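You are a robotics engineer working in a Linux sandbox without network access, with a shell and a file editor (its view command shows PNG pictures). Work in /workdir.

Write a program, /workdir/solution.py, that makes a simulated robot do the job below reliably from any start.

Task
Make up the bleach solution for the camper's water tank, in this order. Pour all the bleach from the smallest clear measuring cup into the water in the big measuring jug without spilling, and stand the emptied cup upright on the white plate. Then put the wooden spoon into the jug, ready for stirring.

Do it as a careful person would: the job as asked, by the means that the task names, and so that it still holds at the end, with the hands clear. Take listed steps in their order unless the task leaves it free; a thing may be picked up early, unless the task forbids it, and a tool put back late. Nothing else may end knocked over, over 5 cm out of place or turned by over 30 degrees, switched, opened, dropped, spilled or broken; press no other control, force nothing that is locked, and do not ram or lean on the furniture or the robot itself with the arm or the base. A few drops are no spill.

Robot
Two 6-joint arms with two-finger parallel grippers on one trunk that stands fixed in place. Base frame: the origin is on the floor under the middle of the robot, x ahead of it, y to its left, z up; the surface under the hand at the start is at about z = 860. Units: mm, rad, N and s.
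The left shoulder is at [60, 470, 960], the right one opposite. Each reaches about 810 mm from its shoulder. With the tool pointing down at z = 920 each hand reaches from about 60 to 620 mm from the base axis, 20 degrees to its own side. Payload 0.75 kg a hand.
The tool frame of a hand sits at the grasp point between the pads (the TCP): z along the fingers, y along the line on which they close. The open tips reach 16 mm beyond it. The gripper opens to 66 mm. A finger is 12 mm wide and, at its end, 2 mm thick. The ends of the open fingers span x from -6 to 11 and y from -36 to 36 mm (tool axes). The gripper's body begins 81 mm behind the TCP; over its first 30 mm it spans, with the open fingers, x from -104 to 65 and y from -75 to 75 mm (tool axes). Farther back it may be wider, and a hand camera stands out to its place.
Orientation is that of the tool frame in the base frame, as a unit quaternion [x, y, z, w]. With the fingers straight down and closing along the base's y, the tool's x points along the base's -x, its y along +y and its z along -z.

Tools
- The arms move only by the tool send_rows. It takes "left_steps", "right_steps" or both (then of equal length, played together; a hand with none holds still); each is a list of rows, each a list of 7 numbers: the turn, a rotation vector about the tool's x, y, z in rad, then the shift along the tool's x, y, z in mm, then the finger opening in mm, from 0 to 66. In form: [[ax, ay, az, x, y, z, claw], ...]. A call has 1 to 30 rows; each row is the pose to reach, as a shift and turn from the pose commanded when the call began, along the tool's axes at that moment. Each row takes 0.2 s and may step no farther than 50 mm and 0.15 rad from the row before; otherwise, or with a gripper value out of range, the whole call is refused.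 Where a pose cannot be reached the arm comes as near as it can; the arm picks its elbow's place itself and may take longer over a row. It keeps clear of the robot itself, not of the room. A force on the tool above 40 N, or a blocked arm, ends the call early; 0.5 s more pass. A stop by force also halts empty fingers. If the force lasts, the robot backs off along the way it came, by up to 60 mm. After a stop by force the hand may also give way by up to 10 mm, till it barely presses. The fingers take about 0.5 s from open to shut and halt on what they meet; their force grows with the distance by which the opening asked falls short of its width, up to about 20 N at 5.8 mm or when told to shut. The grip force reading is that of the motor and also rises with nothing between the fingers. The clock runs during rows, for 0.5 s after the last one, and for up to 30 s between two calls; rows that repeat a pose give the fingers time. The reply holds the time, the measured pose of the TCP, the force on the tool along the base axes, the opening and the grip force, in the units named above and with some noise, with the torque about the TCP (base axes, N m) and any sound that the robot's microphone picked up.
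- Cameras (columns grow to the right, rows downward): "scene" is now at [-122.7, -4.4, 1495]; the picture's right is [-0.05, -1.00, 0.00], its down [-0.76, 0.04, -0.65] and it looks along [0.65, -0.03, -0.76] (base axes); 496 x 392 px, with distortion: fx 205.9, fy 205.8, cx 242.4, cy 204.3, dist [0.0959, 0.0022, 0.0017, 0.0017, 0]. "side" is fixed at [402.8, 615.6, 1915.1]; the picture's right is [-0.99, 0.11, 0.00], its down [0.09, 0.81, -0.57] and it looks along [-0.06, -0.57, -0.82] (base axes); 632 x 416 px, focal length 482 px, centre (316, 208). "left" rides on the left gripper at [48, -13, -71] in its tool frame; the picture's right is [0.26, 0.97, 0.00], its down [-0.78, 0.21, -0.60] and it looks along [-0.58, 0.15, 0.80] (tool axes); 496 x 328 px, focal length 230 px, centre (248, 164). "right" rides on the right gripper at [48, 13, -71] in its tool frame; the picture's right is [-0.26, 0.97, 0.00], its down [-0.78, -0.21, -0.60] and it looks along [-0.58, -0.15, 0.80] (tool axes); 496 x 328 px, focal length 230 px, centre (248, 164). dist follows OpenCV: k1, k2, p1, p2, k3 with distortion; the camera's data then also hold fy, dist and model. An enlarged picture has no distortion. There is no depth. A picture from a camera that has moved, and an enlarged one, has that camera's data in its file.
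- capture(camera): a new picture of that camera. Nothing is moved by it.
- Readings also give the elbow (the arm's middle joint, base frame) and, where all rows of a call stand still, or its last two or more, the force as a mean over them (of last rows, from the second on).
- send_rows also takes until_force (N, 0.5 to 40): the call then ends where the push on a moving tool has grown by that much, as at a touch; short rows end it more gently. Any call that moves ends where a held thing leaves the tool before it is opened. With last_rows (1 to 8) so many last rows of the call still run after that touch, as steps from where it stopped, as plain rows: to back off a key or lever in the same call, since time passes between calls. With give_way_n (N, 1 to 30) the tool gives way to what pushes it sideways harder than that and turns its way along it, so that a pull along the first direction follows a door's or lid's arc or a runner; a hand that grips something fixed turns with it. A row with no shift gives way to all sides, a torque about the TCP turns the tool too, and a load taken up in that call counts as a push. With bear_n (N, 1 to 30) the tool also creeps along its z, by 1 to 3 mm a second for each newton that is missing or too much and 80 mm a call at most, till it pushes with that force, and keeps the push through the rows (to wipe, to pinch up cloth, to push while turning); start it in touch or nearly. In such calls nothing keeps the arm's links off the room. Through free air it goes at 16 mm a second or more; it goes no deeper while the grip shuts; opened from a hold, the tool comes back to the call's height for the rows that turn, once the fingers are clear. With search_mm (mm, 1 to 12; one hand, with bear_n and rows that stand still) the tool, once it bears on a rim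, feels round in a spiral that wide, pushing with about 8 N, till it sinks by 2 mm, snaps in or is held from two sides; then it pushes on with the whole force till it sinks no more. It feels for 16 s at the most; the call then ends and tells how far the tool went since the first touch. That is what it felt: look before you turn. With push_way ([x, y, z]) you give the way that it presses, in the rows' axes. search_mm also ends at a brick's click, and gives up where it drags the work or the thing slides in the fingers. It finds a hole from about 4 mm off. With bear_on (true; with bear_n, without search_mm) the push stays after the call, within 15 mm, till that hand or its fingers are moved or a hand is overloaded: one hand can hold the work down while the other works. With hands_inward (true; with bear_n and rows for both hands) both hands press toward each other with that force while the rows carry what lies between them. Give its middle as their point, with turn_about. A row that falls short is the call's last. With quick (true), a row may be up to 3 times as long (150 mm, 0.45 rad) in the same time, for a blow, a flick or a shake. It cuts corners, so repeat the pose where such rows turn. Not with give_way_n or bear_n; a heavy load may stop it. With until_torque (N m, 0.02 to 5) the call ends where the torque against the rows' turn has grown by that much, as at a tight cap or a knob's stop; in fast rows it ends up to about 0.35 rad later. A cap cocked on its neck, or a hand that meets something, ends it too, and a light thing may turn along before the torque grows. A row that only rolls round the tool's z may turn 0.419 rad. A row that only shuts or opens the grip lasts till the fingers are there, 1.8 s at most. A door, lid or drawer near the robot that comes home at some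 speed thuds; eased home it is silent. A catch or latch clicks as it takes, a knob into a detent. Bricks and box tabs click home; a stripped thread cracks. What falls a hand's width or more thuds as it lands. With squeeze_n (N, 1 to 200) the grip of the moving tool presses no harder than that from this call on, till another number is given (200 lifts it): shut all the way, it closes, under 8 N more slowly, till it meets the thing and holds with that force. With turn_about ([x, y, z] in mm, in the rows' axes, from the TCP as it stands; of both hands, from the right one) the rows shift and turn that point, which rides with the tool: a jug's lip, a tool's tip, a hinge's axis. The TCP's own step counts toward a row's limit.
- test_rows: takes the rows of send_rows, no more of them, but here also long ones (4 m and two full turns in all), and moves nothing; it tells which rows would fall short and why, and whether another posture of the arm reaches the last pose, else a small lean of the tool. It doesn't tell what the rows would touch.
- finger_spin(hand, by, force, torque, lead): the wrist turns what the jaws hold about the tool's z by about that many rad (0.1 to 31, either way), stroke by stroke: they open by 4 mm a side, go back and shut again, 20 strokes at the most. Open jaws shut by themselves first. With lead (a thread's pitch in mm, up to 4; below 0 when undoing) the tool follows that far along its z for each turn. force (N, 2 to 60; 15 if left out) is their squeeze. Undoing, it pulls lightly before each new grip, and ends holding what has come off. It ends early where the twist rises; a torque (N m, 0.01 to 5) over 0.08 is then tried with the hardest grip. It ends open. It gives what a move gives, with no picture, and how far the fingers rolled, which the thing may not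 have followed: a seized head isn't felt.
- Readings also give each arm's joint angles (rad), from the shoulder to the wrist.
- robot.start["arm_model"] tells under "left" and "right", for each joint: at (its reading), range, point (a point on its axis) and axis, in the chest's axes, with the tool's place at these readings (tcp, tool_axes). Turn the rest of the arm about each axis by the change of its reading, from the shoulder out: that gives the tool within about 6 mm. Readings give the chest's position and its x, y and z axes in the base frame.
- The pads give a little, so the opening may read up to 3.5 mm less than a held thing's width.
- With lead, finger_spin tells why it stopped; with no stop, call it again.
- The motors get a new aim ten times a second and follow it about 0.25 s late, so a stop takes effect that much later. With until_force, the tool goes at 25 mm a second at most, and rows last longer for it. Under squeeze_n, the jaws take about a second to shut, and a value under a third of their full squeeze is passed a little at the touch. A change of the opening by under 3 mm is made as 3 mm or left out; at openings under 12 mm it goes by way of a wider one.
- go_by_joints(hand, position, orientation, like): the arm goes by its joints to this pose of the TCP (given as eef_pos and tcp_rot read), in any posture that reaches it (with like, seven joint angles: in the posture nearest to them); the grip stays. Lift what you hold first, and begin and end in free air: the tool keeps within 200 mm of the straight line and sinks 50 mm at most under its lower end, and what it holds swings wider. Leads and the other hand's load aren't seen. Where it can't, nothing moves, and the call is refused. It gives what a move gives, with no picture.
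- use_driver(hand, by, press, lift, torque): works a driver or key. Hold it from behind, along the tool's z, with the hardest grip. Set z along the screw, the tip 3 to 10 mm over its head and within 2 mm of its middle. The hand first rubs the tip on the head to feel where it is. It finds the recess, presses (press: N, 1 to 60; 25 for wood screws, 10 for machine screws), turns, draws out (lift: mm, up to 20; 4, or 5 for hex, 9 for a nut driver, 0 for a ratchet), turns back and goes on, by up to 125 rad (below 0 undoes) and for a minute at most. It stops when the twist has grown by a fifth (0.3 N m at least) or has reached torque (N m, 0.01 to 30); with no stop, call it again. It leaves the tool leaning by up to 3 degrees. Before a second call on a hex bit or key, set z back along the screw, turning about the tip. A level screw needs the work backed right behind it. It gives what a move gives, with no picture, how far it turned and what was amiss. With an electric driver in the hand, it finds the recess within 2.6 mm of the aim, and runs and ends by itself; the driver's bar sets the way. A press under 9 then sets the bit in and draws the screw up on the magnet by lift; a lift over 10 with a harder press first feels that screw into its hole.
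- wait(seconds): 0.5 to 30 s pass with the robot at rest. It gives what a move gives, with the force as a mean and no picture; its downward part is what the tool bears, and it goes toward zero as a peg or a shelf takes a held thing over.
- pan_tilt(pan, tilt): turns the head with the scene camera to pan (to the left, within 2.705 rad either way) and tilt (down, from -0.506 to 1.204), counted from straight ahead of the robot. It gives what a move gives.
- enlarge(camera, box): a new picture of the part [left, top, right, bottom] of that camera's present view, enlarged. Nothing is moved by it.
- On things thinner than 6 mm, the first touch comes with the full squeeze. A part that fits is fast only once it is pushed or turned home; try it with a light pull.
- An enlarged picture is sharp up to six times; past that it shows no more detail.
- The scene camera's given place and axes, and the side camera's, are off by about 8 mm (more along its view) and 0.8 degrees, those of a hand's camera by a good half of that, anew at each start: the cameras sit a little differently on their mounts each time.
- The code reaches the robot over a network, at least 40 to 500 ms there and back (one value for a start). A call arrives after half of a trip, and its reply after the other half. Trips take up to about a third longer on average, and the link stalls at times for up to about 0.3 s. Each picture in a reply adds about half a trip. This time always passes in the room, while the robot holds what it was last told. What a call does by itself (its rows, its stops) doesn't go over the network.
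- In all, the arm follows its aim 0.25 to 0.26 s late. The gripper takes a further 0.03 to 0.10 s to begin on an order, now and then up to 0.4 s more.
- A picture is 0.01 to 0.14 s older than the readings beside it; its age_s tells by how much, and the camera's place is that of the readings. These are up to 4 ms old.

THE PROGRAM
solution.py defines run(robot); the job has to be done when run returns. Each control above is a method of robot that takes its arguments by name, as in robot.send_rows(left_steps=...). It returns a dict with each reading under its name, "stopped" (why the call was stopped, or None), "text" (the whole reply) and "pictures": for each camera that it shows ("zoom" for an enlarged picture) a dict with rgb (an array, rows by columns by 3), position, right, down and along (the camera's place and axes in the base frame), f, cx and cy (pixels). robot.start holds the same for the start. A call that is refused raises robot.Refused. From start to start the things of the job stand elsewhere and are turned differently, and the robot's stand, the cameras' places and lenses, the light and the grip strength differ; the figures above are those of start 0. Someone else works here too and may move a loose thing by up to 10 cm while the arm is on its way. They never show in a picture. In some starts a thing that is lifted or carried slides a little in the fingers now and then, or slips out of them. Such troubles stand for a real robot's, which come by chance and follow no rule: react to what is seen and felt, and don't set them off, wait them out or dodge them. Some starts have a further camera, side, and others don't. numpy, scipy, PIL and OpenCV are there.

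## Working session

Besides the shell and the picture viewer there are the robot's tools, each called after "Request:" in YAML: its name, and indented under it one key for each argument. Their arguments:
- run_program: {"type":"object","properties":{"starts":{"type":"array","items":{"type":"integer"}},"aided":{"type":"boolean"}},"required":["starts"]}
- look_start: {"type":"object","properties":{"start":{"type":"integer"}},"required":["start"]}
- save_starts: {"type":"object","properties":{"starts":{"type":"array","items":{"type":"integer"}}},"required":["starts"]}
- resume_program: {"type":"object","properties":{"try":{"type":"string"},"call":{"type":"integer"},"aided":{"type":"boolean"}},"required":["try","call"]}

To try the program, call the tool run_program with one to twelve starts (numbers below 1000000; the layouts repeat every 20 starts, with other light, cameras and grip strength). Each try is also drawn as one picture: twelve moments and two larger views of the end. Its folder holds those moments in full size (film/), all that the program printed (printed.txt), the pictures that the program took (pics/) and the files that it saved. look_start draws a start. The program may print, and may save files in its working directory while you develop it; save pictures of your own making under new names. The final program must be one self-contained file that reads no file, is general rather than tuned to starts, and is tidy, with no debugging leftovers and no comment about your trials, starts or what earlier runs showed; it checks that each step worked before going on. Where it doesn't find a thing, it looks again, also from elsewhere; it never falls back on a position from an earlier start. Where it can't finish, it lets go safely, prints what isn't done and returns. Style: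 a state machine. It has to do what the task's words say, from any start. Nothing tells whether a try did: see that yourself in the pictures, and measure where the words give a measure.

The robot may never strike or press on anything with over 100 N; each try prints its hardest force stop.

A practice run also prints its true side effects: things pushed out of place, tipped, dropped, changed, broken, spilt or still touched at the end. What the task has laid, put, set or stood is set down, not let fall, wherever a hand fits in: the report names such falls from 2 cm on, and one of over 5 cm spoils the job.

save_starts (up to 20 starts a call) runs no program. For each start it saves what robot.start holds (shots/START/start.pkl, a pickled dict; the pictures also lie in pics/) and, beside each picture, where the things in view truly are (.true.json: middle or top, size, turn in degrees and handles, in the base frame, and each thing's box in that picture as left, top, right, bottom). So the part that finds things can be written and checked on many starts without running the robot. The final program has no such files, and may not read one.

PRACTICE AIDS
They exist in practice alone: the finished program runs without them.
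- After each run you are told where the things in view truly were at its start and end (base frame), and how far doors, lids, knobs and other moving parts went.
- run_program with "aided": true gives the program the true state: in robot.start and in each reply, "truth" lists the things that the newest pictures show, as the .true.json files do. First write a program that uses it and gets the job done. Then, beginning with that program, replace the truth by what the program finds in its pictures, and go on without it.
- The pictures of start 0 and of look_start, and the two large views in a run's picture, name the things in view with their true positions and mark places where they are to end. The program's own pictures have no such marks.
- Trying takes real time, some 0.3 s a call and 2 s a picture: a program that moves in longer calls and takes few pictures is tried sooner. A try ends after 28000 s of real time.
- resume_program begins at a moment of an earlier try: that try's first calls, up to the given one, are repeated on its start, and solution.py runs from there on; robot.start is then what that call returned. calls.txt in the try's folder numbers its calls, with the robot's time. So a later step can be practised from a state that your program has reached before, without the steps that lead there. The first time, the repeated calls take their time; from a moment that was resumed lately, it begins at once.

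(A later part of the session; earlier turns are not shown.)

```bash
cd /workdir && wc -l src/*.py dev_tail.py && cat build.sh && cat src/00_head.py src/10_arm.py
```

```text
  117 src/00_head.py
  181 src/10_arm.py
  173 src/20_match.py
  306 src/25_sight.py
  294 src/30_plan.py
  138 src/40_job.py
   64 dev_tail.py
 1273 total
#!/bin/sh
cd /workdir; cat src/[0-8]*.py > core.py
if [ "$1" = dev ]; then cat core.py dev_tail.py > solution.py; elif [ "$1" = final ]; then cp core.py solution.py; fi
"""Make up the bleach solution for the camper's water tank.

The right hand pours the small cup into the jug and stands it on the plate; the left hand
then stands the wooden spoon in the jug.  The things are found by fitting their outlines to
the pictures, and the same fits calibrate the cameras and the arms as the job goes on.

Units are mm and rad.  A pose is a 4 x 4 matrix in the base frame; most functions also take
whole arrays of poses.
"""
from collections import namedtuple
from itertools import product

import cv2
import numpy as np
from scipy.ndimage import maximum_filter1d, uniform_filter1d
from scipy.optimize import least_squares
from scipy.spatial.transform import Rotation

X, Y, Z = 0, 1, 2
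DEG = np.pi / 180

COUNTER_Z = 860.0
OPEN, SHUT = 66.0, 0.0
FINGER_REACH = 16.0            # of the tips, beyond the TCP

Vessel = namedtuple("Vessel", "foot rim height")        # two radii and the height
CUP = Vessel(21.0, 27.0, 62.0)
JUG = Vessel(50.5, 60.0, 144.5)
JUG_FLOOR, JUG_SPOUT, JUG_HANDLE = 5.0, 12.0, 95.0
PLATE_RADIUS, PLATE_RIM, PLATE_FLOOR = 99.5, 19.5, 6.0
SPOON_LENGTH, HANDLE_RADIUS = 299.0, 6.0
BOWL_LENGTH, BOWL_WIDTH = 85.0, 48.0


class Setback(Exception):
    """A step did not work; the state machine decides how to go on."""


# ---------------------------------------------------------------------------- geometry

def shift(x=0.0, y=0.0, z=0.0):
    x, y, z = np.broadcast_arrays(x, y, z)
    pose = np.tile(np.eye(4), x.shape + (1, 1))
    pose[..., :3, 3] = np.stack([x, y, z], -1)
    return pose


def turn(axis, angle):
    angle = np.asarray(angle, float)
    pose = np.tile(np.eye(4), angle.shape + (1, 1))
    i, j = (axis + 1) % 3, (axis + 2) % 3
    pose[..., i, i] = pose[..., j, j] = np.cos(angle)
    pose[..., j, i], pose[..., i, j] = np.sin(angle), -np.sin(angle)
    return pose


def screw(six):
    """The pose given by a shift and a rotation vector."""
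    pose = shift(*six[:3])
    pose[:3, :3] = cv2.Rodrigues(np.array(six[3:], float))[0]
    return pose


def unscrew(pose):
    return np.concatenate([spot(pose), Rotation.from_matrix(pose[..., :3, :3]).as_rotvec()], -1)


def spot(pose):
    return pose[..., :3, 3]


def inverse(pose):
    return np.linalg.inv(pose)


def apply(pose, points):
    """Points (..., n, 3) taken from the frame of a pose into its parent's frame."""
    return points @ np.swapaxes(pose[..., :3, :3], -1, -2) + spot(pose)[..., None, :]


def norm(vectors):
    return np.linalg.norm(vectors, axis=-1)


def span(count):
    return np.linspace(0.0, 1.0, count)


def options(*values):
    """All combinations of the values, as one flat array for each argument."""
    return [grid.ravel() for grid in np.meshgrid(*values, indexing="ij")]


def line(start, end, count=16):
    """Poses on the straight way from one pose to another."""
    twist = unscrew(inverse(start) @ end)
    return np.array([start @ screw(twist * part) for part in span(count)])


def aimed(azimuth, pitch, roll=0.0):
    """The tool pointing along an azimuth, pitched below the horizon and rolled about itself."""
    return turn(Z, azimuth) @ turn(Y, np.pi / 2 + pitch) @ turn(Z, roll)


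def heading(pose, axis=X):
    return np.arctan2(pose[..., 1, axis], pose[..., 0, axis])


def lean(pose):
    """The angle between a pose's z axis and the vertical."""
    return np.arccos(np.clip(pose[..., 2, 2], -1, 1))


def standing(x, y, yaw=0.0):
    """The pose of a thing on the counter."""
    return shift(x, y, COUNTER_Z) @ turn(Z, yaw)


# ---------------------------------------------------------------------------- the arms

def hand_balls(gap):
    """Balls (x, y, z, radius in the tool frame) that enclose the gripper; the fingers come first."""
    fingers = [(x, side * (gap / 2 + y), z, radius)
               for x, y, z, radius in [(2, 1, 9, 8), (1, 3, -8, 12), (0, 6, -32, 19), (0, 8, -60, 28)]
               for side in (-1, 1)]
    body = [(0, -48, -100, 36), (0, 0, -100, 36), (0, 48, -100, 36),
            (50, -13, -80, 17), (50, 13, -80, 17), (-45, 0, -122, 26), (-86, 0, -116, 34),
            (0, 0, -150, 38), (0, 0, -205, 50)]
    return np.array(fingers + body, float)


class Arm:
    """Kinematics and motion of one arm.

    Joint angles and poses are the true ones: `offset`, which the pictures calibrate, is what
    the joints truly have more than their readings.  The left arm is the right one mirrored.
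    """
    JOINTS = [0, 1, 3, 4, 5, 6]                 # the third of the seven readings is a dummy

    def __init__(self, robot, hand):
        self.robot, self.hand = robot, hand
        self.side = 1.0 if hand == "left" else -1.0
        self.mirror = np.diag([1.0, -self.side, 1.0, 1.0])
        model = robot.start["arm_model"][hand]
        points = np.array(model["point"] + [model["tcp"]]) + robot.start["chest position"]
        self.shoulder = points[1]
        points = apply(self.mirror, points)
        self.base = shift(*points[1])
        upper_arm = self.base @ turn(Z, model["at"][0]) @ turn(Y, model["at"][1])
        self.elbow = apply(inverse(upper_arm), points[3:4])[0] * [1, 0, 1]
        self.forearm = norm(points[5] - points[3])
        self.hand_length = norm(points[7] - points[5])
        self.limits = np.array(model["range"])[self.JOINTS]
        self.offset = np.zeros(6)
        self.extra_lag = np.zeros((2, 6))       # learnt, for joints turning down and up
        self.commanded = None
        self.claw = OPEN
        self.read(robot.start)

    def read(self, reply):
        self.reading = np.array(reply[f"{self.hand}_joint angles"])[self.JOINTS]
        self.gap = reply[f"{self.hand}_finger_gap"]

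    @property
    def joints(self):
        return self.reading + self.offset

    @property
    def tool(self):
        return self.forward(self.joints)

    def frames(self, joints):
        """The poses of the elbow and the tool."""
        q = np.moveaxis(joints, -1, 0)
        elbow = self.base @ turn(Z, q[0]) @ turn(Y, q[1]) @ shift(*self.elbow) @ turn(Y, q[2])
        tool = (elbow @ shift(z=self.forearm) @ turn(Z, q[3]) @ turn(Y, q[4]) @ turn(Z, q[5])
                @ shift(z=self.hand_length))
        return self.mirror @ elbow @ self.mirror, self.mirror @ tool @ self.mirror

    def forward(self, joints):
        return self.frames(joints)[1]

    def solve(self, tool):
        """The joint angles for tool poses, elbow up and wrist bent forward; NaN if too far."""
        tool = self.mirror @ tool @ self.mirror
        wrist = spot(tool) - self.hand_length * tool[..., :3, Z] - spot(self.base)
        upper, fore, far = norm(self.elbow), self.forearm, norm(wrist)
        far = np.where(far < upper + fore - 5, far, np.nan)
        yaw = np.arctan2(wrist[..., Y], wrist[..., X])
        slope = np.arctan2(norm(wrist[..., :2]), wrist[..., Z])
        first = (slope - np.arctan2(self.elbow[X], self.elbow[Z])
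                 - np.arccos(np.clip((upper**2 + far**2 - fore**2) / (2 * upper * far), -1, 1)))
        second = slope + np.arccos(np.clip((fore**2 + far**2 - upper**2) / (2 * fore * far), -1, 1))
        rest = turn(Y, -second) @ turn(Z, -yaw) @ tool
        return np.stack([yaw, first, second - first, heading(rest, Z), lean(rest),
                         np.arctan2(rest[..., 2, 1], -rest[..., 2, 0])], -1)

    def bearing(self, point):
        """The azimuth of a point as seen from the shoulder."""
        return np.arctan2(point[Y] - self.shoulder[Y], point[X] - self.shoulder[X])

    def balls(self, joints, gap):
        """Centres and radii of balls that enclose the gripper and the forearm."""
        elbow, tool = self.frames(joints)
        hand = hand_balls(gap)
        forearm = np.outer(span(5)[:-1], [0, 0, self.forearm])
        centres = np.concatenate([apply(tool, hand[:, :3]), apply(elbow, forearm)], -2)
        return centres, np.append(hand[:, 3], [45.0] * len(forearm))

    def strain(self, paths):
        """How awkward joint paths (..., steps, 6) are: 0 if easy, infinite if impossible."""
        slack = np.minimum(paths - self.limits[:, 0], self.limits[:, 1] - paths).min((-1, -2))
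        bend = paths[..., 4].min(-1)
        jump = np.abs(np.diff(paths, axis=-2)).max((-1, -2), initial=0.0)
        cost = (40 * np.maximum(0.3 - slack, 0) + 40 * np.maximum(0.4 - bend, 0)
                + 20 * np.maximum(0.75 - paths[..., 2].min(-1), 0))
        return np.where((slack > 0.07) & (bend > 0.14) & (jump < 1.0), cost, np.inf)

    def lag(self, joints, drive):
        """How far soft joints rest from their command after turning down (-1) or up (+1)."""
        lifting = 1.7 + 1.45 * np.sin(joints[1] + 0.2)
        down = DEG * np.array([0.2, lifting, 0.8, 0.38, 0.4, 0.2]) + self.extra_lag[0]
        up = DEG * np.array([-0.24, 0.15, -0.22, -0.35, -0.25, -0.28]) + self.extra_lag[1]
        return (down + up) / 2 + drive * (up - down) / 2

    def swing(self, joints):
        """Go by the joints through free air; this also tells what pose is commanded."""
        aim = joints - self.offset
        aim = aim - self.lag(joints, np.clip((joints - self.joints) / (0.15 * DEG), -1, 1))
        tool = self.forward(aim)
        self.commanded = None
        try:
            reply = self.robot.go_by_joints(
                hand=self.hand, position=spot(tool).tolist(), like=np.insert(aim, 2, 0.0).tolist(),
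                orientation=Rotation.from_matrix(tool[:3, :3]).as_quat().tolist())
        except self.robot.Refused as refusal:
            raise Setback(f"the {self.hand} arm cannot swing there: {refusal}")
        self.check(reply)
        self.commanded = tool

    def move(self, path, speed=150.0, learn=True):
        """Go from here along a joint path, at about `speed` mm/s and gently at both ends."""
        path = np.vstack([self.joints, path])
        if not np.isfinite(path).all():
            raise Setback(f"the {self.hand} arm does not reach")
        steps = unscrew(inverse(self.forward(path[:-1])) @ self.forward(path[1:]))
        lengths = np.max([norm(steps[:, :3]), 250 * norm(steps[:, 3:]),
                          180 * np.abs(np.diff(path, axis=0)).max(1)], axis=0)
        way = np.append(0.0, np.cumsum(lengths + 1e-6))
        paces = np.convolve(np.ones(int(np.ceil(way[-1] / (0.2 * speed)))), np.ones(3))
        marks = way[-1] * np.cumsum(paces) / paces.sum()
        stops = np.stack([np.interp(marks, way, angles) for angles in path.T], -1)
        aims, drive = [], np.zeros(6)
        for before, stop in zip(np.vstack([path[0], stops]), stops):
            drive = np.clip(drive + (stop - before) / (0.15 * DEG), -1, 1)
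            aims.append(stop - self.offset - self.lag(stop, drive))
        self.send(self.forward(np.array(aims)))
        if learn:
            error = np.clip(self.joints - path[-1], -0.5 * DEG, 0.5 * DEG)
            self.extra_lag += 0.8 * error * np.array([drive < -0.9, drive > 0.9])
            self.extra_lag = np.clip(self.extra_lag, -1.0 * DEG, 1.0 * DEG)

    def slide(self, tool, speed=150.0, within=None, learn=True):
        """Go straight to a pose and, if asked, correct till the TCP is within so many mm."""
        self.move(self.solve(line(self.tool, tool)[1:]), speed, learn)
        for _ in range(4):
            if within is None or norm(spot(self.tool) - spot(tool)) < within:
                break
            self.move(self.solve(tool), speed)

    def grip(self, claw):
        self.claw = claw
        self.send([self.last_command()] * 2)

    def last_command(self):
        if self.commanded is None:
            return self.forward(self.reading - self.lag(self.joints, 0.0))
        return self.commanded

    def send(self, poses):
        """Command poses in turn, with further rows wherever a step would be too long."""
        rows = [self.last_command()]
        for pose in poses:
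            step = unscrew(inverse(rows[-1]) @ pose)
            rows += list(line(rows[-1], pose, 2 + int(max(norm(step[:3]) / 48, norm(step[3:]) / 0.14)))[1:])
        for first in range(1, len(rows), 30):
            batch = np.array(rows[first:first + 30])
            steps = [[*six[3:], *six[:3], self.claw]
                     for six in unscrew(inverse(rows[first - 1]) @ batch).tolist()]
            self.commanded = None
            self.check(self.robot.send_rows(**{f"{self.hand}_steps": steps}))
            self.commanded = batch[-1]

    def check(self, reply):
        self.read(reply)
        if reply["stopped"]:
            raise Setback(f"the {self.hand} arm was stopped: {reply['stopped']}")
```

```bash
cd /workdir && cat src/20_match.py
```

```text
# ---------------------------------------------------------------------------- outlines in pictures

def cone(start, end, foot, rim, stretch=1.0):
    """A truncated cone between two points (x, z) of a thing: its frame and its two radii."""
    x, z = np.subtract(end, start)
    frame = shift(start[0], 0, start[1]) @ turn(Y, np.arctan2(x, z))
    return frame @ np.diag([stretch, 1, np.hypot(x, z), 1]), foot, rim


SHAPES = {
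    "cup": [cone((0, 0), (0, CUP.height), CUP.foot, CUP.rim)],
    "jug": [cone((0, 0), (0, JUG.height), JUG.foot, JUG.rim)],
    "jug handle": [cone((62, 137), (86, 137), 7, 7), cone((94, 127), (93, 44), 7, 7)],
    "plate": [cone((0, 16), (0, PLATE_RIM), PLATE_RADIUS - 1, PLATE_RADIUS)],
    "spoon": [cone((88, HANDLE_RADIUS), (SPOON_LENGTH, HANDLE_RADIUS), HANDLE_RADIUS, HANDLE_RADIUS),
              cone((43, 2), (43, 12), 14, 24, stretch=1.8)],
}
# What marks a thing's edge: the weight of a step in brightness either way; the mix of
# brightness, yellowness and redness that tends to rise going outward; and how surely it does.
EDGE_CUES = {"fingers": (0.0, (1, 0, 0), 1.0), "spoon": (0.12, (0, 0, -1.5), 0.7)}
PALE_EDGE_CUE = (0.7, (0, 1.2, 0), 0.25)


def outline(name, eye, count=30):
    """Anticlockwise loops (..., parts, points, 3) round a thing's parts, seen from eyes (..., 3)."""
    loops = []
    part = (np.arange(count) + 0.5) / count
    for frame, foot, rim in SHAPES[name]:
        x, y, z = np.moveaxis(apply(inverse(frame), eye[..., None, :]), -1, 0)
        wall = np.arccos(np.clip((foot + (rim - foot) * z) / (np.hypot(x, y) + 1e-6), -1, 1))
        near, far = wall * (2 * part - 1), wall + 2 * (np.pi - wall) * part
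        angles = np.concatenate([np.where(z > 0, near, -far), wall + 0 * part,
                                 np.where(z > 1, far, -near), -wall + 0 * part], -1) + np.arctan2(y, x)
        side = np.where(wall <= 0, 1, np.where(wall >= np.pi, 0, part))
        heights = np.concatenate([0 * side, side, 1 + 0 * side, side[..., ::-1]], -1)
        radii = foot + (rim - foot) * heights
        loops.append(apply(frame, np.stack([radii * np.cos(angles), radii * np.sin(angles), heights], -1)))
    return np.stack(loops, -3)


def spout_outline(bulge):
    """The jug's rim opposite its handle, bulging by so much."""
    angles = np.linspace(-0.3, 0.3, 24)
    radii = JUG.rim + bulge * np.exp(-(angles / 0.3) ** 2)
    return spot(turn(Z, angles) @ shift(-radii, 0, JUG.height))[None]


def finger_corners(gap, back):
    """The corners of the finger on the +y side, so far back from its tip, in the tool frame."""
    near, far, thick = 7.2 + 0.24 * back, -2.5 - 0.17 * back, 1.8 + 0.33 * back
    return np.array([(near, thick, 0), (near, 0, 0), (far, 0, 0), (far, thick, 0)]) + [0, gap / 2, FINGER_REACH - back]


def finger_outline(gap):
    """The outline of the two fingers' ends as the hand's camera sees them, in the tool frame."""
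    tip, root = finger_corners(gap, 0.0), finger_corners(gap, 30.0)
    part = (np.arange(8)[:, None] + 0.5) / 8
    edge = np.vstack([start + part * (end - start) for start, end in [(root[0], tip[0]), tip[1:3], (tip[2], root[2])]])
    return np.array([edge, edge[::-1] * [1, -1, 1]])


class View:
    """One picture, in which outlines are matched.  Poses and points are in the camera's frame."""

    def __init__(self, picture):
        self.focal, self.centre = picture["f"], np.array([picture["cx"], picture["cy"]])
        red, green, blue = np.moveaxis(np.log(picture["rgb"].astype(np.float32) + 20), -1, 0)
        self.tones = np.dstack([(red + green + blue) / 3, (red + green) / 2 - blue, red - green])
        self.depth = np.full(red.shape, np.inf, np.float32)
        self.slopes = {}

    def project(self, points):
        return self.focal * points[..., :2] / np.maximum(points[..., 2:], 8) + self.centre

    def sample(self, image, pixels):
        """An image's values at pixels; 0 outside it."""
        flat = pixels.reshape(-1, 2).astype(np.float32) - 0.5
        rows = np.resize(flat, (len(flat) // 512 + 1, 512, 2))
        values = cv2.remap(image, rows, None, cv2.INTER_LINEAR).reshape(-1, *image.shape[2:])
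        return values[:len(flat)].reshape(pixels.shape[:-1] + image.shape[2:])

    def hide_behind(self, bodies):
        """Take it that nothing is seen behind these convex bodies, each (points, depth)."""
        self.depth[:] = 1e5
        for points, depth in sorted(bodies, key=lambda body: -body[1]):
            if (points[:, Z] > 8).any():
                hull = cv2.convexHull(np.clip(self.project(points), -5000, 5000).astype(np.int32))
                cv2.fillConvexPoly(self.depth, hull, float(depth))
        self.depth = cv2.erode(self.depth, np.ones((5, 5)), borderValue=0)

    def trace(self, loops):
        """The pixels along outlines, their outward normals, the mm they stand for, and which are seen."""
        pixels = self.project(loops)
        tangents = np.gradient(pixels, axis=-2)
        lengths = norm(tangents) + 1e-6
        normals = tangents[..., ::-1] * [-1, 1] / lengths[..., None]
        seen = (self.sample(self.depth, pixels) > loops[..., Z]) & (loops[..., Z] > 15)
        return pixels, normals, lengths * np.maximum(loops[..., Z], 8) / self.focal, seen

    def contrast(self, name, pixels, normals, blur):
        """How much an edge of the kind that the thing makes stands out from its surroundings."""
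        brightness, tint, sure = EDGE_CUES.get(name, PALE_EDGE_CUE)
        blur = round(float(np.clip(blur, 1.0, 8.0)) * 2) / 2
        if (name, blur) not in self.slopes:
            layers = np.dstack([self.tones[..., 0] * brightness, self.tones @ np.float32(tint)])
            slopes = np.dstack(np.gradient(cv2.GaussianBlur(layers, (0, 0), blur), axis=(1, 0))) * 2.5 * blur
            busy = cv2.GaussianBlur(np.minimum(norm(slopes), 0.05), (0, 0), 4 + 2 * blur)
            self.slopes[name, blur] = (slopes / (0.008 + busy)[..., None]).astype(np.float32)
        slopes = self.sample(self.slopes[name, blur], pixels)
        across = slopes[..., :2] * normals[..., :1] + slopes[..., 2:] * normals[..., 1:]
        along = slopes[..., :2] * normals[..., 1:] - slopes[..., 2:] * normals[..., :1]
        return np.maximum((1 - sure) * norm(across) + sure * across[..., 1] - norm(along), 0)

    def rate(self, name, loops, blur, play=(0.0,)):
        """The mm of outlines that lie on fitting edges, that can be seen, and that there are."""
        pixels, normals, lengths, seen = self.trace(loops)
        support = edge_weight(np.max([self.contrast(name, pixels + off * normals, normals, blur) for off in play], 0))
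        return Rating(*((lengths * share).sum((-1, -2)) for share in (seen * support, seen, 1)))

    def merits(self, name, poses, step):
        """The merits of many poses of a thing that lie about `step` mm apart."""
        blur = 0.4 * step * self.focal / np.median(norm(spot(poses)))
        count = 6 if len(poses) > 20000 else 12
        return np.concatenate([
            self.rate(name, apply(some[:, None], outline(name, spot(inverse(some)), count)), blur).merit
            for some in np.array_split(poses, len(poses) // 2000 + 1)])

    def fit(self, name, loops_from, pivot, pose, slack):
        """Move a pose about a pivot, by about `slack`, till its outline lies on the edges."""
        rest, six = inverse(pivot) @ pose, np.zeros(6)
        scale = self.focal / max(norm(spot(pivot)), 60)
        for reach in np.maximum(scale * np.array([9, 6, 4, 2.5, 1.5]), 2.5):
            points = loops_from(spot(inverse(pose)))
            pixels, normals, lengths, seen = self.trace(apply(pose, points))
            steps = np.linspace(-1, 1, 41)
            probes = pixels[..., None, :] + reach * steps[:, None] * normals[..., None, :]
            contrast = self.contrast(name, probes, normals[..., None, :], reach / 8)
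            best = (contrast * np.exp(-steps**2 / 2)).argmax(-1)
            weights = lengths * seen * edge_weight(contrast.max(-1)) * (best % 40 > 0)
            edges = Edges(self, points, pixels + reach * steps[best][..., None] * normals, normals,
                          np.sqrt(weights / 18), max(reach / 3, 0.6 + 0.3 * scale))
            six = least_squares(lambda six: np.append(six / slack, edges.misfit(pivot @ screw(six) @ rest)),
                                six, x_scale=slack, max_nfev=8).x
            pose = pivot @ screw(six) @ rest
        loops, play = apply(pose, loops_from(spot(inverse(pose)))), 0.4 + 0.4 * scale
        return Match(pose, edges, self.rate(name, loops, 0.3 * scale, (-play, 0, play)))


def edge_weight(contrast):
    return contrast**2 / (contrast**2 + 1)


Match = namedtuple("Match", "pose edges rating")


class Rating(namedtuple("Rating", "matched seen whole")):
    @property
    def merit(self):
        return self.matched - 0.4 * self.seen

    def passes(self, share, length):
        """Whether at least that share of the visible outline is matched, and so many mm."""
        return self.matched > max(share * self.seen, length)


class Edges(namedtuple("Edges", "view points pixels normals weights spread")):
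    """Outline points of a thing, paired with the edges found for them in a view."""

    def misfit(self, pose):
        """The weighted distances from the edges; far ones count for little."""
        off = ((self.view.project(apply(pose, self.points)) - self.pixels) * self.normals).sum(-1)
        return (self.weights * np.sign(off) * np.sqrt(np.log1p((off / self.spread) ** 2))).ravel()
```

```bash
cd /workdir && cat src/25_sight.py
```

```text
# ---------------------------------------------------------------------------- sight

SEEN, MOVED, MISSING, HIDDEN = "seen", "moved", "missing", "hidden"
SURE = {"cup": (0.7, 110), "jug": (0.62, 220), "plate": (0.8, 220), "spoon": (0.66, 110)}
SOMEONES_REACH = 130.0          # how far from its known place a thing is looked for


def sigmas(x, y, z, *degrees):
    return np.array([x, y, z, *np.multiply(degrees, DEG)])


def camera_pose(picture):
    pose = shift(*picture["position"])
    axes = np.array([picture["right"], picture["down"], picture["along"]]).T
    pose[:3, :3] = Rotation.from_matrix(axes).as_matrix()
    return pose


def middle(name):
    """The pose of a thing's middle in its own frame."""
    return shift(SPOON_LENGTH / 2 if name == "spoon" else 0.0)


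def hull_points(name):
    """For each part of a thing, points round its two ends."""
    ring = np.array([(np.cos(angle), np.sin(angle), 0) for angle in np.arange(16) * np.pi / 8])
    return [apply(frame, np.vstack([foot * ring, rim * ring + [0, 0, 1]])) for frame, foot, rim in SHAPES[name]]


def around(points, radius):
    return (points[..., None, :] + radius * np.vstack([np.eye(3), -np.eye(3)])).reshape(-1, 3)


def peaks(merits, poses, count):
    """The best few poses that are not close to a better one."""
    marks = apply(poses, np.array([[0.0, 0, 0], [0, 0, 60], [150, 0, 0]]))
    found = []
    while len(found) < count and merits.max() > 0:
        found.append(poses[merits.argmax()])
        merits = np.where(norm(marks - marks[merits.argmax()]).max(-1) < 22, 0, merits)
    return found


class Sight:
    """What the pictures tell of the things, the cameras and the arms.

    It is a Kalman filter whose state has a row of six small corrections for each camera's
    mount, for each arm's joint readings and for each thing's pose.
    """
    ROWS = {name: row for row, name in enumerate(
        ["scene", "right", "left", "right joints", "left joints", "cup", "jug", "plate", "spoon"])}

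    def __init__(self, robot, arms):
        self.robot, self.arms = robot, arms
        self.lenses = dict(robot.start["pictures"])
        self.mounts = {arm: inverse(arm.forward(arm.reading)) @ camera_pose(self.lenses[arm.hand]) for arm in arms}
        self.postures = {arm: arm.reading for arm in arms}
        self.anchors = {}               # name: (the arm that holds it or None, pivot, pose from there)
        self.yaws = DEG * np.arange(0, 360, 4)
        self.yaw_votes = np.zeros(len(self.yaws))
        self.state = np.zeros((len(self.ROWS), 6))
        self.covariance = np.eye(self.state.size)
        self.reset("scene", sigmas(7, 7, 9, 0.6, 0.6, 0.6))
        for arm in arms:
            self.reset(arm.hand, sigmas(3.5, 3.5, 4.5, 0.4, 0.4, 0.4))
            self.reset(f"{arm.hand} joints", DEG * np.array([1.0, 1.0, 1.0, 2.5, 2.5, 3.0]))

    # -- the filter

    def block(self, name):
        return slice(6 * self.ROWS[name], 6 * self.ROWS[name] + 6)

    def reset(self, name, spread):
        self.state[self.ROWS[name]] = 0
        self.covariance[self.block(name)] = self.covariance[:, self.block(name)] = 0
        self.loosen(name, spread)

    def loosen(self, name, spread):
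        self.covariance[self.block(name), self.block(name)] += np.diag(spread**2)

    def absorb(self, match, predict, limit=np.inf):
        """Correct the state by a match, unless that is more of a surprise than the limit."""
        root = np.linalg.cholesky(self.covariance + 1e-12 * np.eye(self.state.size))

        def moved(units):
            return self.state + (root @ units).reshape(self.state.shape)

        seen = match.pose
        units = np.zeros(self.state.size)
        twists = 1e-3 * np.eye(6) * [1, 1, 1, 0.01, 0.01, 0.01]
        misfit = match.edges.misfit(seen)
        slopes = np.array([(match.edges.misfit(seen @ screw(six)) - misfit) / six.sum() for six in twists]).T
        for _ in range(2):
            off = [unscrew(inverse(seen) @ predict(moved(units + nudge)))
                   for nudge in np.vstack([0 * units, 0.01 * np.eye(len(units))])]
            gains = slopes @ (np.array(off[1:]) - off[0]).T / 0.01
            errors = misfit + slopes @ off[0] - gains @ units
            information = np.eye(len(units)) + gains.T @ gains
            units = -np.linalg.solve(information, gains.T @ errors)
        self.surprise = norm(units) ** 2 + norm(errors + gains @ units) ** 2 - norm(misfit) ** 2
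        if self.surprise > limit:
            return False
        self.state = moved(units)
        self.covariance = root @ np.linalg.solve(information, root.T)
        for arm in self.arms:
            arm.offset = self.state[self.ROWS[f"{arm.hand} joints"]].copy()
        return True

    def tool(self, arm, state):
        return arm.forward(arm.reading + state[self.ROWS[f"{arm.hand} joints"]]) if arm else np.eye(4)

    def mount(self, arm, state):
        return self.mounts[arm] @ screw(state[self.ROWS[arm.hand]])

    def eye(self, arm, picture, state):
        """The true pose of an arm's camera, or else of the head's."""
        if arm:
            return self.tool(arm, state) @ self.mount(arm, state)
        return camera_pose(picture) @ screw(state[self.ROWS["scene"]])

    def pose(self, name, state=None):
        state = self.state if state is None else state
        arm, pivot, rest = self.anchors[name]
        return self.tool(arm, state) @ pivot @ screw(state[self.ROWS[name]]) @ rest

    # -- what is where

    def put(self, name, pose, doubt=20.0):
        """Take a thing to rest at about this pose."""
        self.anchors[name] = None, pose @ middle(name), inverse(middle(name))
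        self.reset(name, sigmas(doubt, doubt, 0.7, 0.3, 0.3, 8 if name == "spoon" else 0.1))

    def take(self, name, arm, hold):
        """Take a thing to be in a hand, at about this pose in the tool frame but centred by the fingers."""
        axis = hold[:3, X if name == "spoon" else Z]
        level = screw(np.append([0, 0, 0], np.cross(axis, axis * [1, 0, 1]))) @ hold
        self.anchors[name] = arm, np.eye(4), shift(y=-spot(level)[Y]) @ level
        self.reset(name, sigmas(8, 1.5, 8, 3, 10, 3))

    def holder(self, name):
        return self.anchors[name][0] if name in self.anchors else None

    def hold(self, name):
        return inverse(self.holder(name).tool) @ self.pose(name)

    @property
    def things(self):
        """The poses of the things that rest somewhere."""
        found = {name: self.pose(name) for name, (arm, _, _) in self.anchors.items() if not arm}
        if "jug" in found:
            found["jug"] = shift(*spot(found["jug"])) @ turn(Z, self.yaws[self.yaw_votes.argmax()])
        return found

    # -- looking

    def turn_head(self, pan, tilt):
        self.robot.pan_tilt(pan=pan, tilt=tilt)
        self.lenses["scene"] = self.robot.capture(camera="scene")["pictures"]["scene"]

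    def picture(self, arm, points):
        """An enlarged picture, by an arm's camera or else the head's, that just holds the points."""
        camera = arm.hand if arm else "scene"
        lens = self.lenses[camera]
        seen = apply(inverse(self.eye(arm, lens, self.state)), points)
        rays = seen[:, :2] / np.maximum(seen[:, 2:], 10)
        rays *= 1 + lens.get("dist", [0])[0] * np.minimum(norm(rays), 1.5)[:, None] ** 2
        pixels = rays * lens["f"] + [lens["cx"], lens["cy"]]
        size = np.array(lens["rgb"].shape[1::-1])
        low, high = np.clip(pixels.min(0), 0, size), np.clip(pixels.max(0), 0, size)
        half = size / 2 * np.clip(((high - low) / size).max(), 1 / 6, 1)
        centre = np.clip((low + high) / 2, half, size - half)
        box = np.round(np.append(centre - half, centre + half)).astype(int)
        return self.robot.enlarge(camera=camera, box=box.tolist())["pictures"]["zoom"]

    def look(self, names, arm=None):
        """Look again at known things; tells for each whether it is SEEN, MOVED, MISSING or HIDDEN."""
        points = [around(apply(self.pose(name), part), SOMEONES_REACH) for name in names for part in hull_points(name)]
        if arm:
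            points.append(around(spot(arm.tool), 70))
        return self.study(self.picture(arm, np.vstack(points)), arm, names)

    def study(self, picture, arm, names):
        view = self.prepare(picture, arm)
        return {name: self.find(view, picture, arm, name, *self.guesses(name)) for name in names}

    def prepare(self, picture, arm):
        """The view of a picture; the fingers in it calibrate the mount of a hand's camera."""
        view = View(picture)
        for each in self.arms:
            travel = np.abs(each.reading - self.postures[each]).max()
            self.loosen(f"{each.hand} joints", DEG * np.sqrt(travel) * np.array([0.15, 0.2, 0.2, 0.35, 0.35, 0.35]))
            self.postures[each] = each.reading
        doubt = np.sqrt(np.trace(self.covariance[self.block(arm.hand), self.block(arm.hand)])) if arm else 0
        if doubt > 1.5 and arm.gap > SPOON_GAP - 4 and all(holder is not arm for holder, _, _ in self.anchors.values()):
            view.hide_behind([])
            loops = finger_outline(arm.gap)
            poses = inverse(self.mount(arm, self.state)) @ shift(*options(*[np.arange(-10, 11, 2.5)] * 3))
            pose = poses[view.rate("fingers", apply(poses[:, None], loops), 3.0).merit.argmax()]
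            match = view.fit("fingers", lambda eye: loops, pose, pose, sigmas(3, 3, 3, 0.4, 0.4, 0.4))
            if match.rating.passes(0.7, 80):
                self.absorb(match, lambda state: inverse(self.mount(arm, state)), 25)
        return view

    def guesses(self, name):
        """Poses that a known thing may have got to, and the distance between them."""
        arm, pose = self.anchors[name][0], self.pose(name)
        if arm:
            x, z, angle = options(np.arange(-24, 25, 4), np.arange(-24, 25, 4), DEG * np.arange(-32, 33, 4))
            return arm.tool @ shift(x, 0, z) @ turn(Y, angle) @ self.hold(name), 4.0
        offsets = np.arange(-SOMEONES_REACH, SOMEONES_REACH + 1, 6.5)
        x, y, yaw = options(offsets, offsets, DEG * np.arange(-30, 31, 5) if name == "spoon" else [0.0])
        return pose @ middle(name) @ shift(x, y) @ turn(Z, yaw) @ inverse(middle(name)), 6.5

    def occluders(self, arm, to_camera, but):
        """Convex bodies (points and depth, in the camera's frame) that may hide a thing."""
        poses = {name: self.pose(name) for name in self.anchors if name not in (but, "plate")}
        if "jug" in poses and but != "jug handle":
            poses["jug handle"] = self.things["jug"]
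        parts = [apply(pose, part) for name, pose in poses.items() for part in hull_points(name)]
        for each in self.arms:
            if each is not arm:
                centres, radii = each.balls(each.joints, each.gap)
                parts += [around(centre, 1.3 * radius + 6) for centre, radius in zip(centres, radii)]
        bodies = [(apply(to_camera, part), apply(to_camera, part)[:, Z].mean()) for part in parts]
        if arm and self.holder(but) is not arm:
            finger = np.vstack([finger_corners(arm.gap, back) for back in (0.0, 72.0)])
            bodies += [(apply(to_camera @ arm.tool, finger * [1, side, 1]), 0.0) for side in (-1, 1)]
        return bodies

    def find(self, view, picture, arm, name, guesses, step):
        """Find a thing in a view, where it is expected or else among the guesses."""
        to_camera = inverse(self.eye(arm, picture, self.state))
        view.hide_behind(self.occluders(arm, to_camera, name))
        holder = self.holder(name)

        def fitted(pose):
            if holder:
                pivot, slack = to_camera @ holder.tool, sigmas(8, 3, 8, 4, 10, 4)
            else:
                pivot, slack = pose @ middle(name), sigmas(12, 12, 8, 2, 2, 5 if name == "spoon" else 0.1)
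            return view.fit(name, lambda eye: outline(name, eye), pivot, pose, slack)

        def predict(state):
            return inverse(self.eye(arm, picture, state)) @ self.pose(name, state)

        guesses = to_camera @ guesses
        matches = [fitted(pose) for pose in peaks(view.merits(name, guesses, step), guesses, 3)]
        known = fitted(predict(self.state)) if name in self.anchors else None
        self.debug = dict(known=known, matches=matches, view=view)
        self.surprise = np.nan
        clear = [match for match in matches if match.rating.passes(*SURE[name])]
        best = max(clear, key=lambda match: match.rating.merit, default=None)
        if known and (not best or known.rating.merit > 0.85 * best.rating.merit - 5):
            best = known
        if known:
            self.loosen(name, sigmas(2, 0, 2, 0, 2, 0) if holder else sigmas(0.7, 0.7, 0, 0, 0, 0.3 * (name == "spoon")))
        if known and best.rating.passes(0.48, 40) and self.absorb(best, predict, 20):
            result = SEEN
        elif best and best.rating.passes(*SURE[name]):
            self.replace(name, inverse(to_camera) @ best.pose)
            first = self.surprise
            self.absorb(best, predict)
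            self.surprise = first, self.surprise
            result = MOVED
        else:
            return HIDDEN if known and known.rating.seen < 0.55 * known.rating.whole else MISSING
        if name == "jug":
            self.vote_on_yaw(view, arm, inverse(self.eye(arm, picture, self.state)), result)
        return result

    def replace(self, name, pose):
        """Start afresh with a thing that has turned up at about this pose."""
        holder = self.holder(name)
        if holder:
            self.take(name, holder, inverse(holder.tool) @ pose)
        else:
            x, y, _ = spot(pose @ middle(name))
            on_plate = name == "cup" and "plate" in self.anchors and norm(spot(self.pose("plate"))[:2] - (x, y)) < 60
            self.put(name, shift(z=PLATE_FLOOR * on_plate) @ standing(x, y, heading(pose)) @ inverse(middle(name)), 40.0)

    def vote_on_yaw(self, view, arm, to_camera, result):
        """Weigh each way that the jug may be turned by what shows of its handle and spout."""
        jug = to_camera @ shift(*spot(self.pose("jug")))
        poses = (jug @ turn(Z, self.yaws))[:, None]
        play = np.array([-1.5, 0, 1.5]) * view.focal / norm(spot(jug))
        spout, plain = (view.rate("jug", apply(poses, spout_outline(bulge)), 1.0, play) for bulge in (JUG_SPOUT, -1))
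        view.hide_behind(self.occluders(arm, to_camera, "jug handle"))
        handle = view.rate("jug", apply(poses, outline("jug handle", spot(inverse(poses[:, 0])))), 1.0, play)
        self.yaw_votes *= 0.3 if result == MOVED else 1.0
        self.yaw_votes += handle.merit + 3 * (spout.merit - plain.merit)

    def survey(self, names, region, arm=None):
        """Search a region (x from, x to, y from, y to) of the counter afresh for things."""
        corners = np.stack(options(region[:2], region[2:], [COUNTER_Z, COUNTER_Z + 60]), -1)
        return self.search(self.picture(arm, corners), arm, names, region)

    def search(self, picture, arm, names, region):
        view = self.prepare(picture, arm)
        found = {}
        for name in names:
            step, yaws = (11.0, DEG * np.arange(0, 360, 6)) if name == "spoon" else (6.0, [0.0])
            x, y, yaw = options(np.arange(*region[:2], step), np.arange(*region[2:], step), yaws)
            found[name] = self.find(view, picture, arm, name, standing(x, y, yaw) @ inverse(middle(name)), step)
        return found
```

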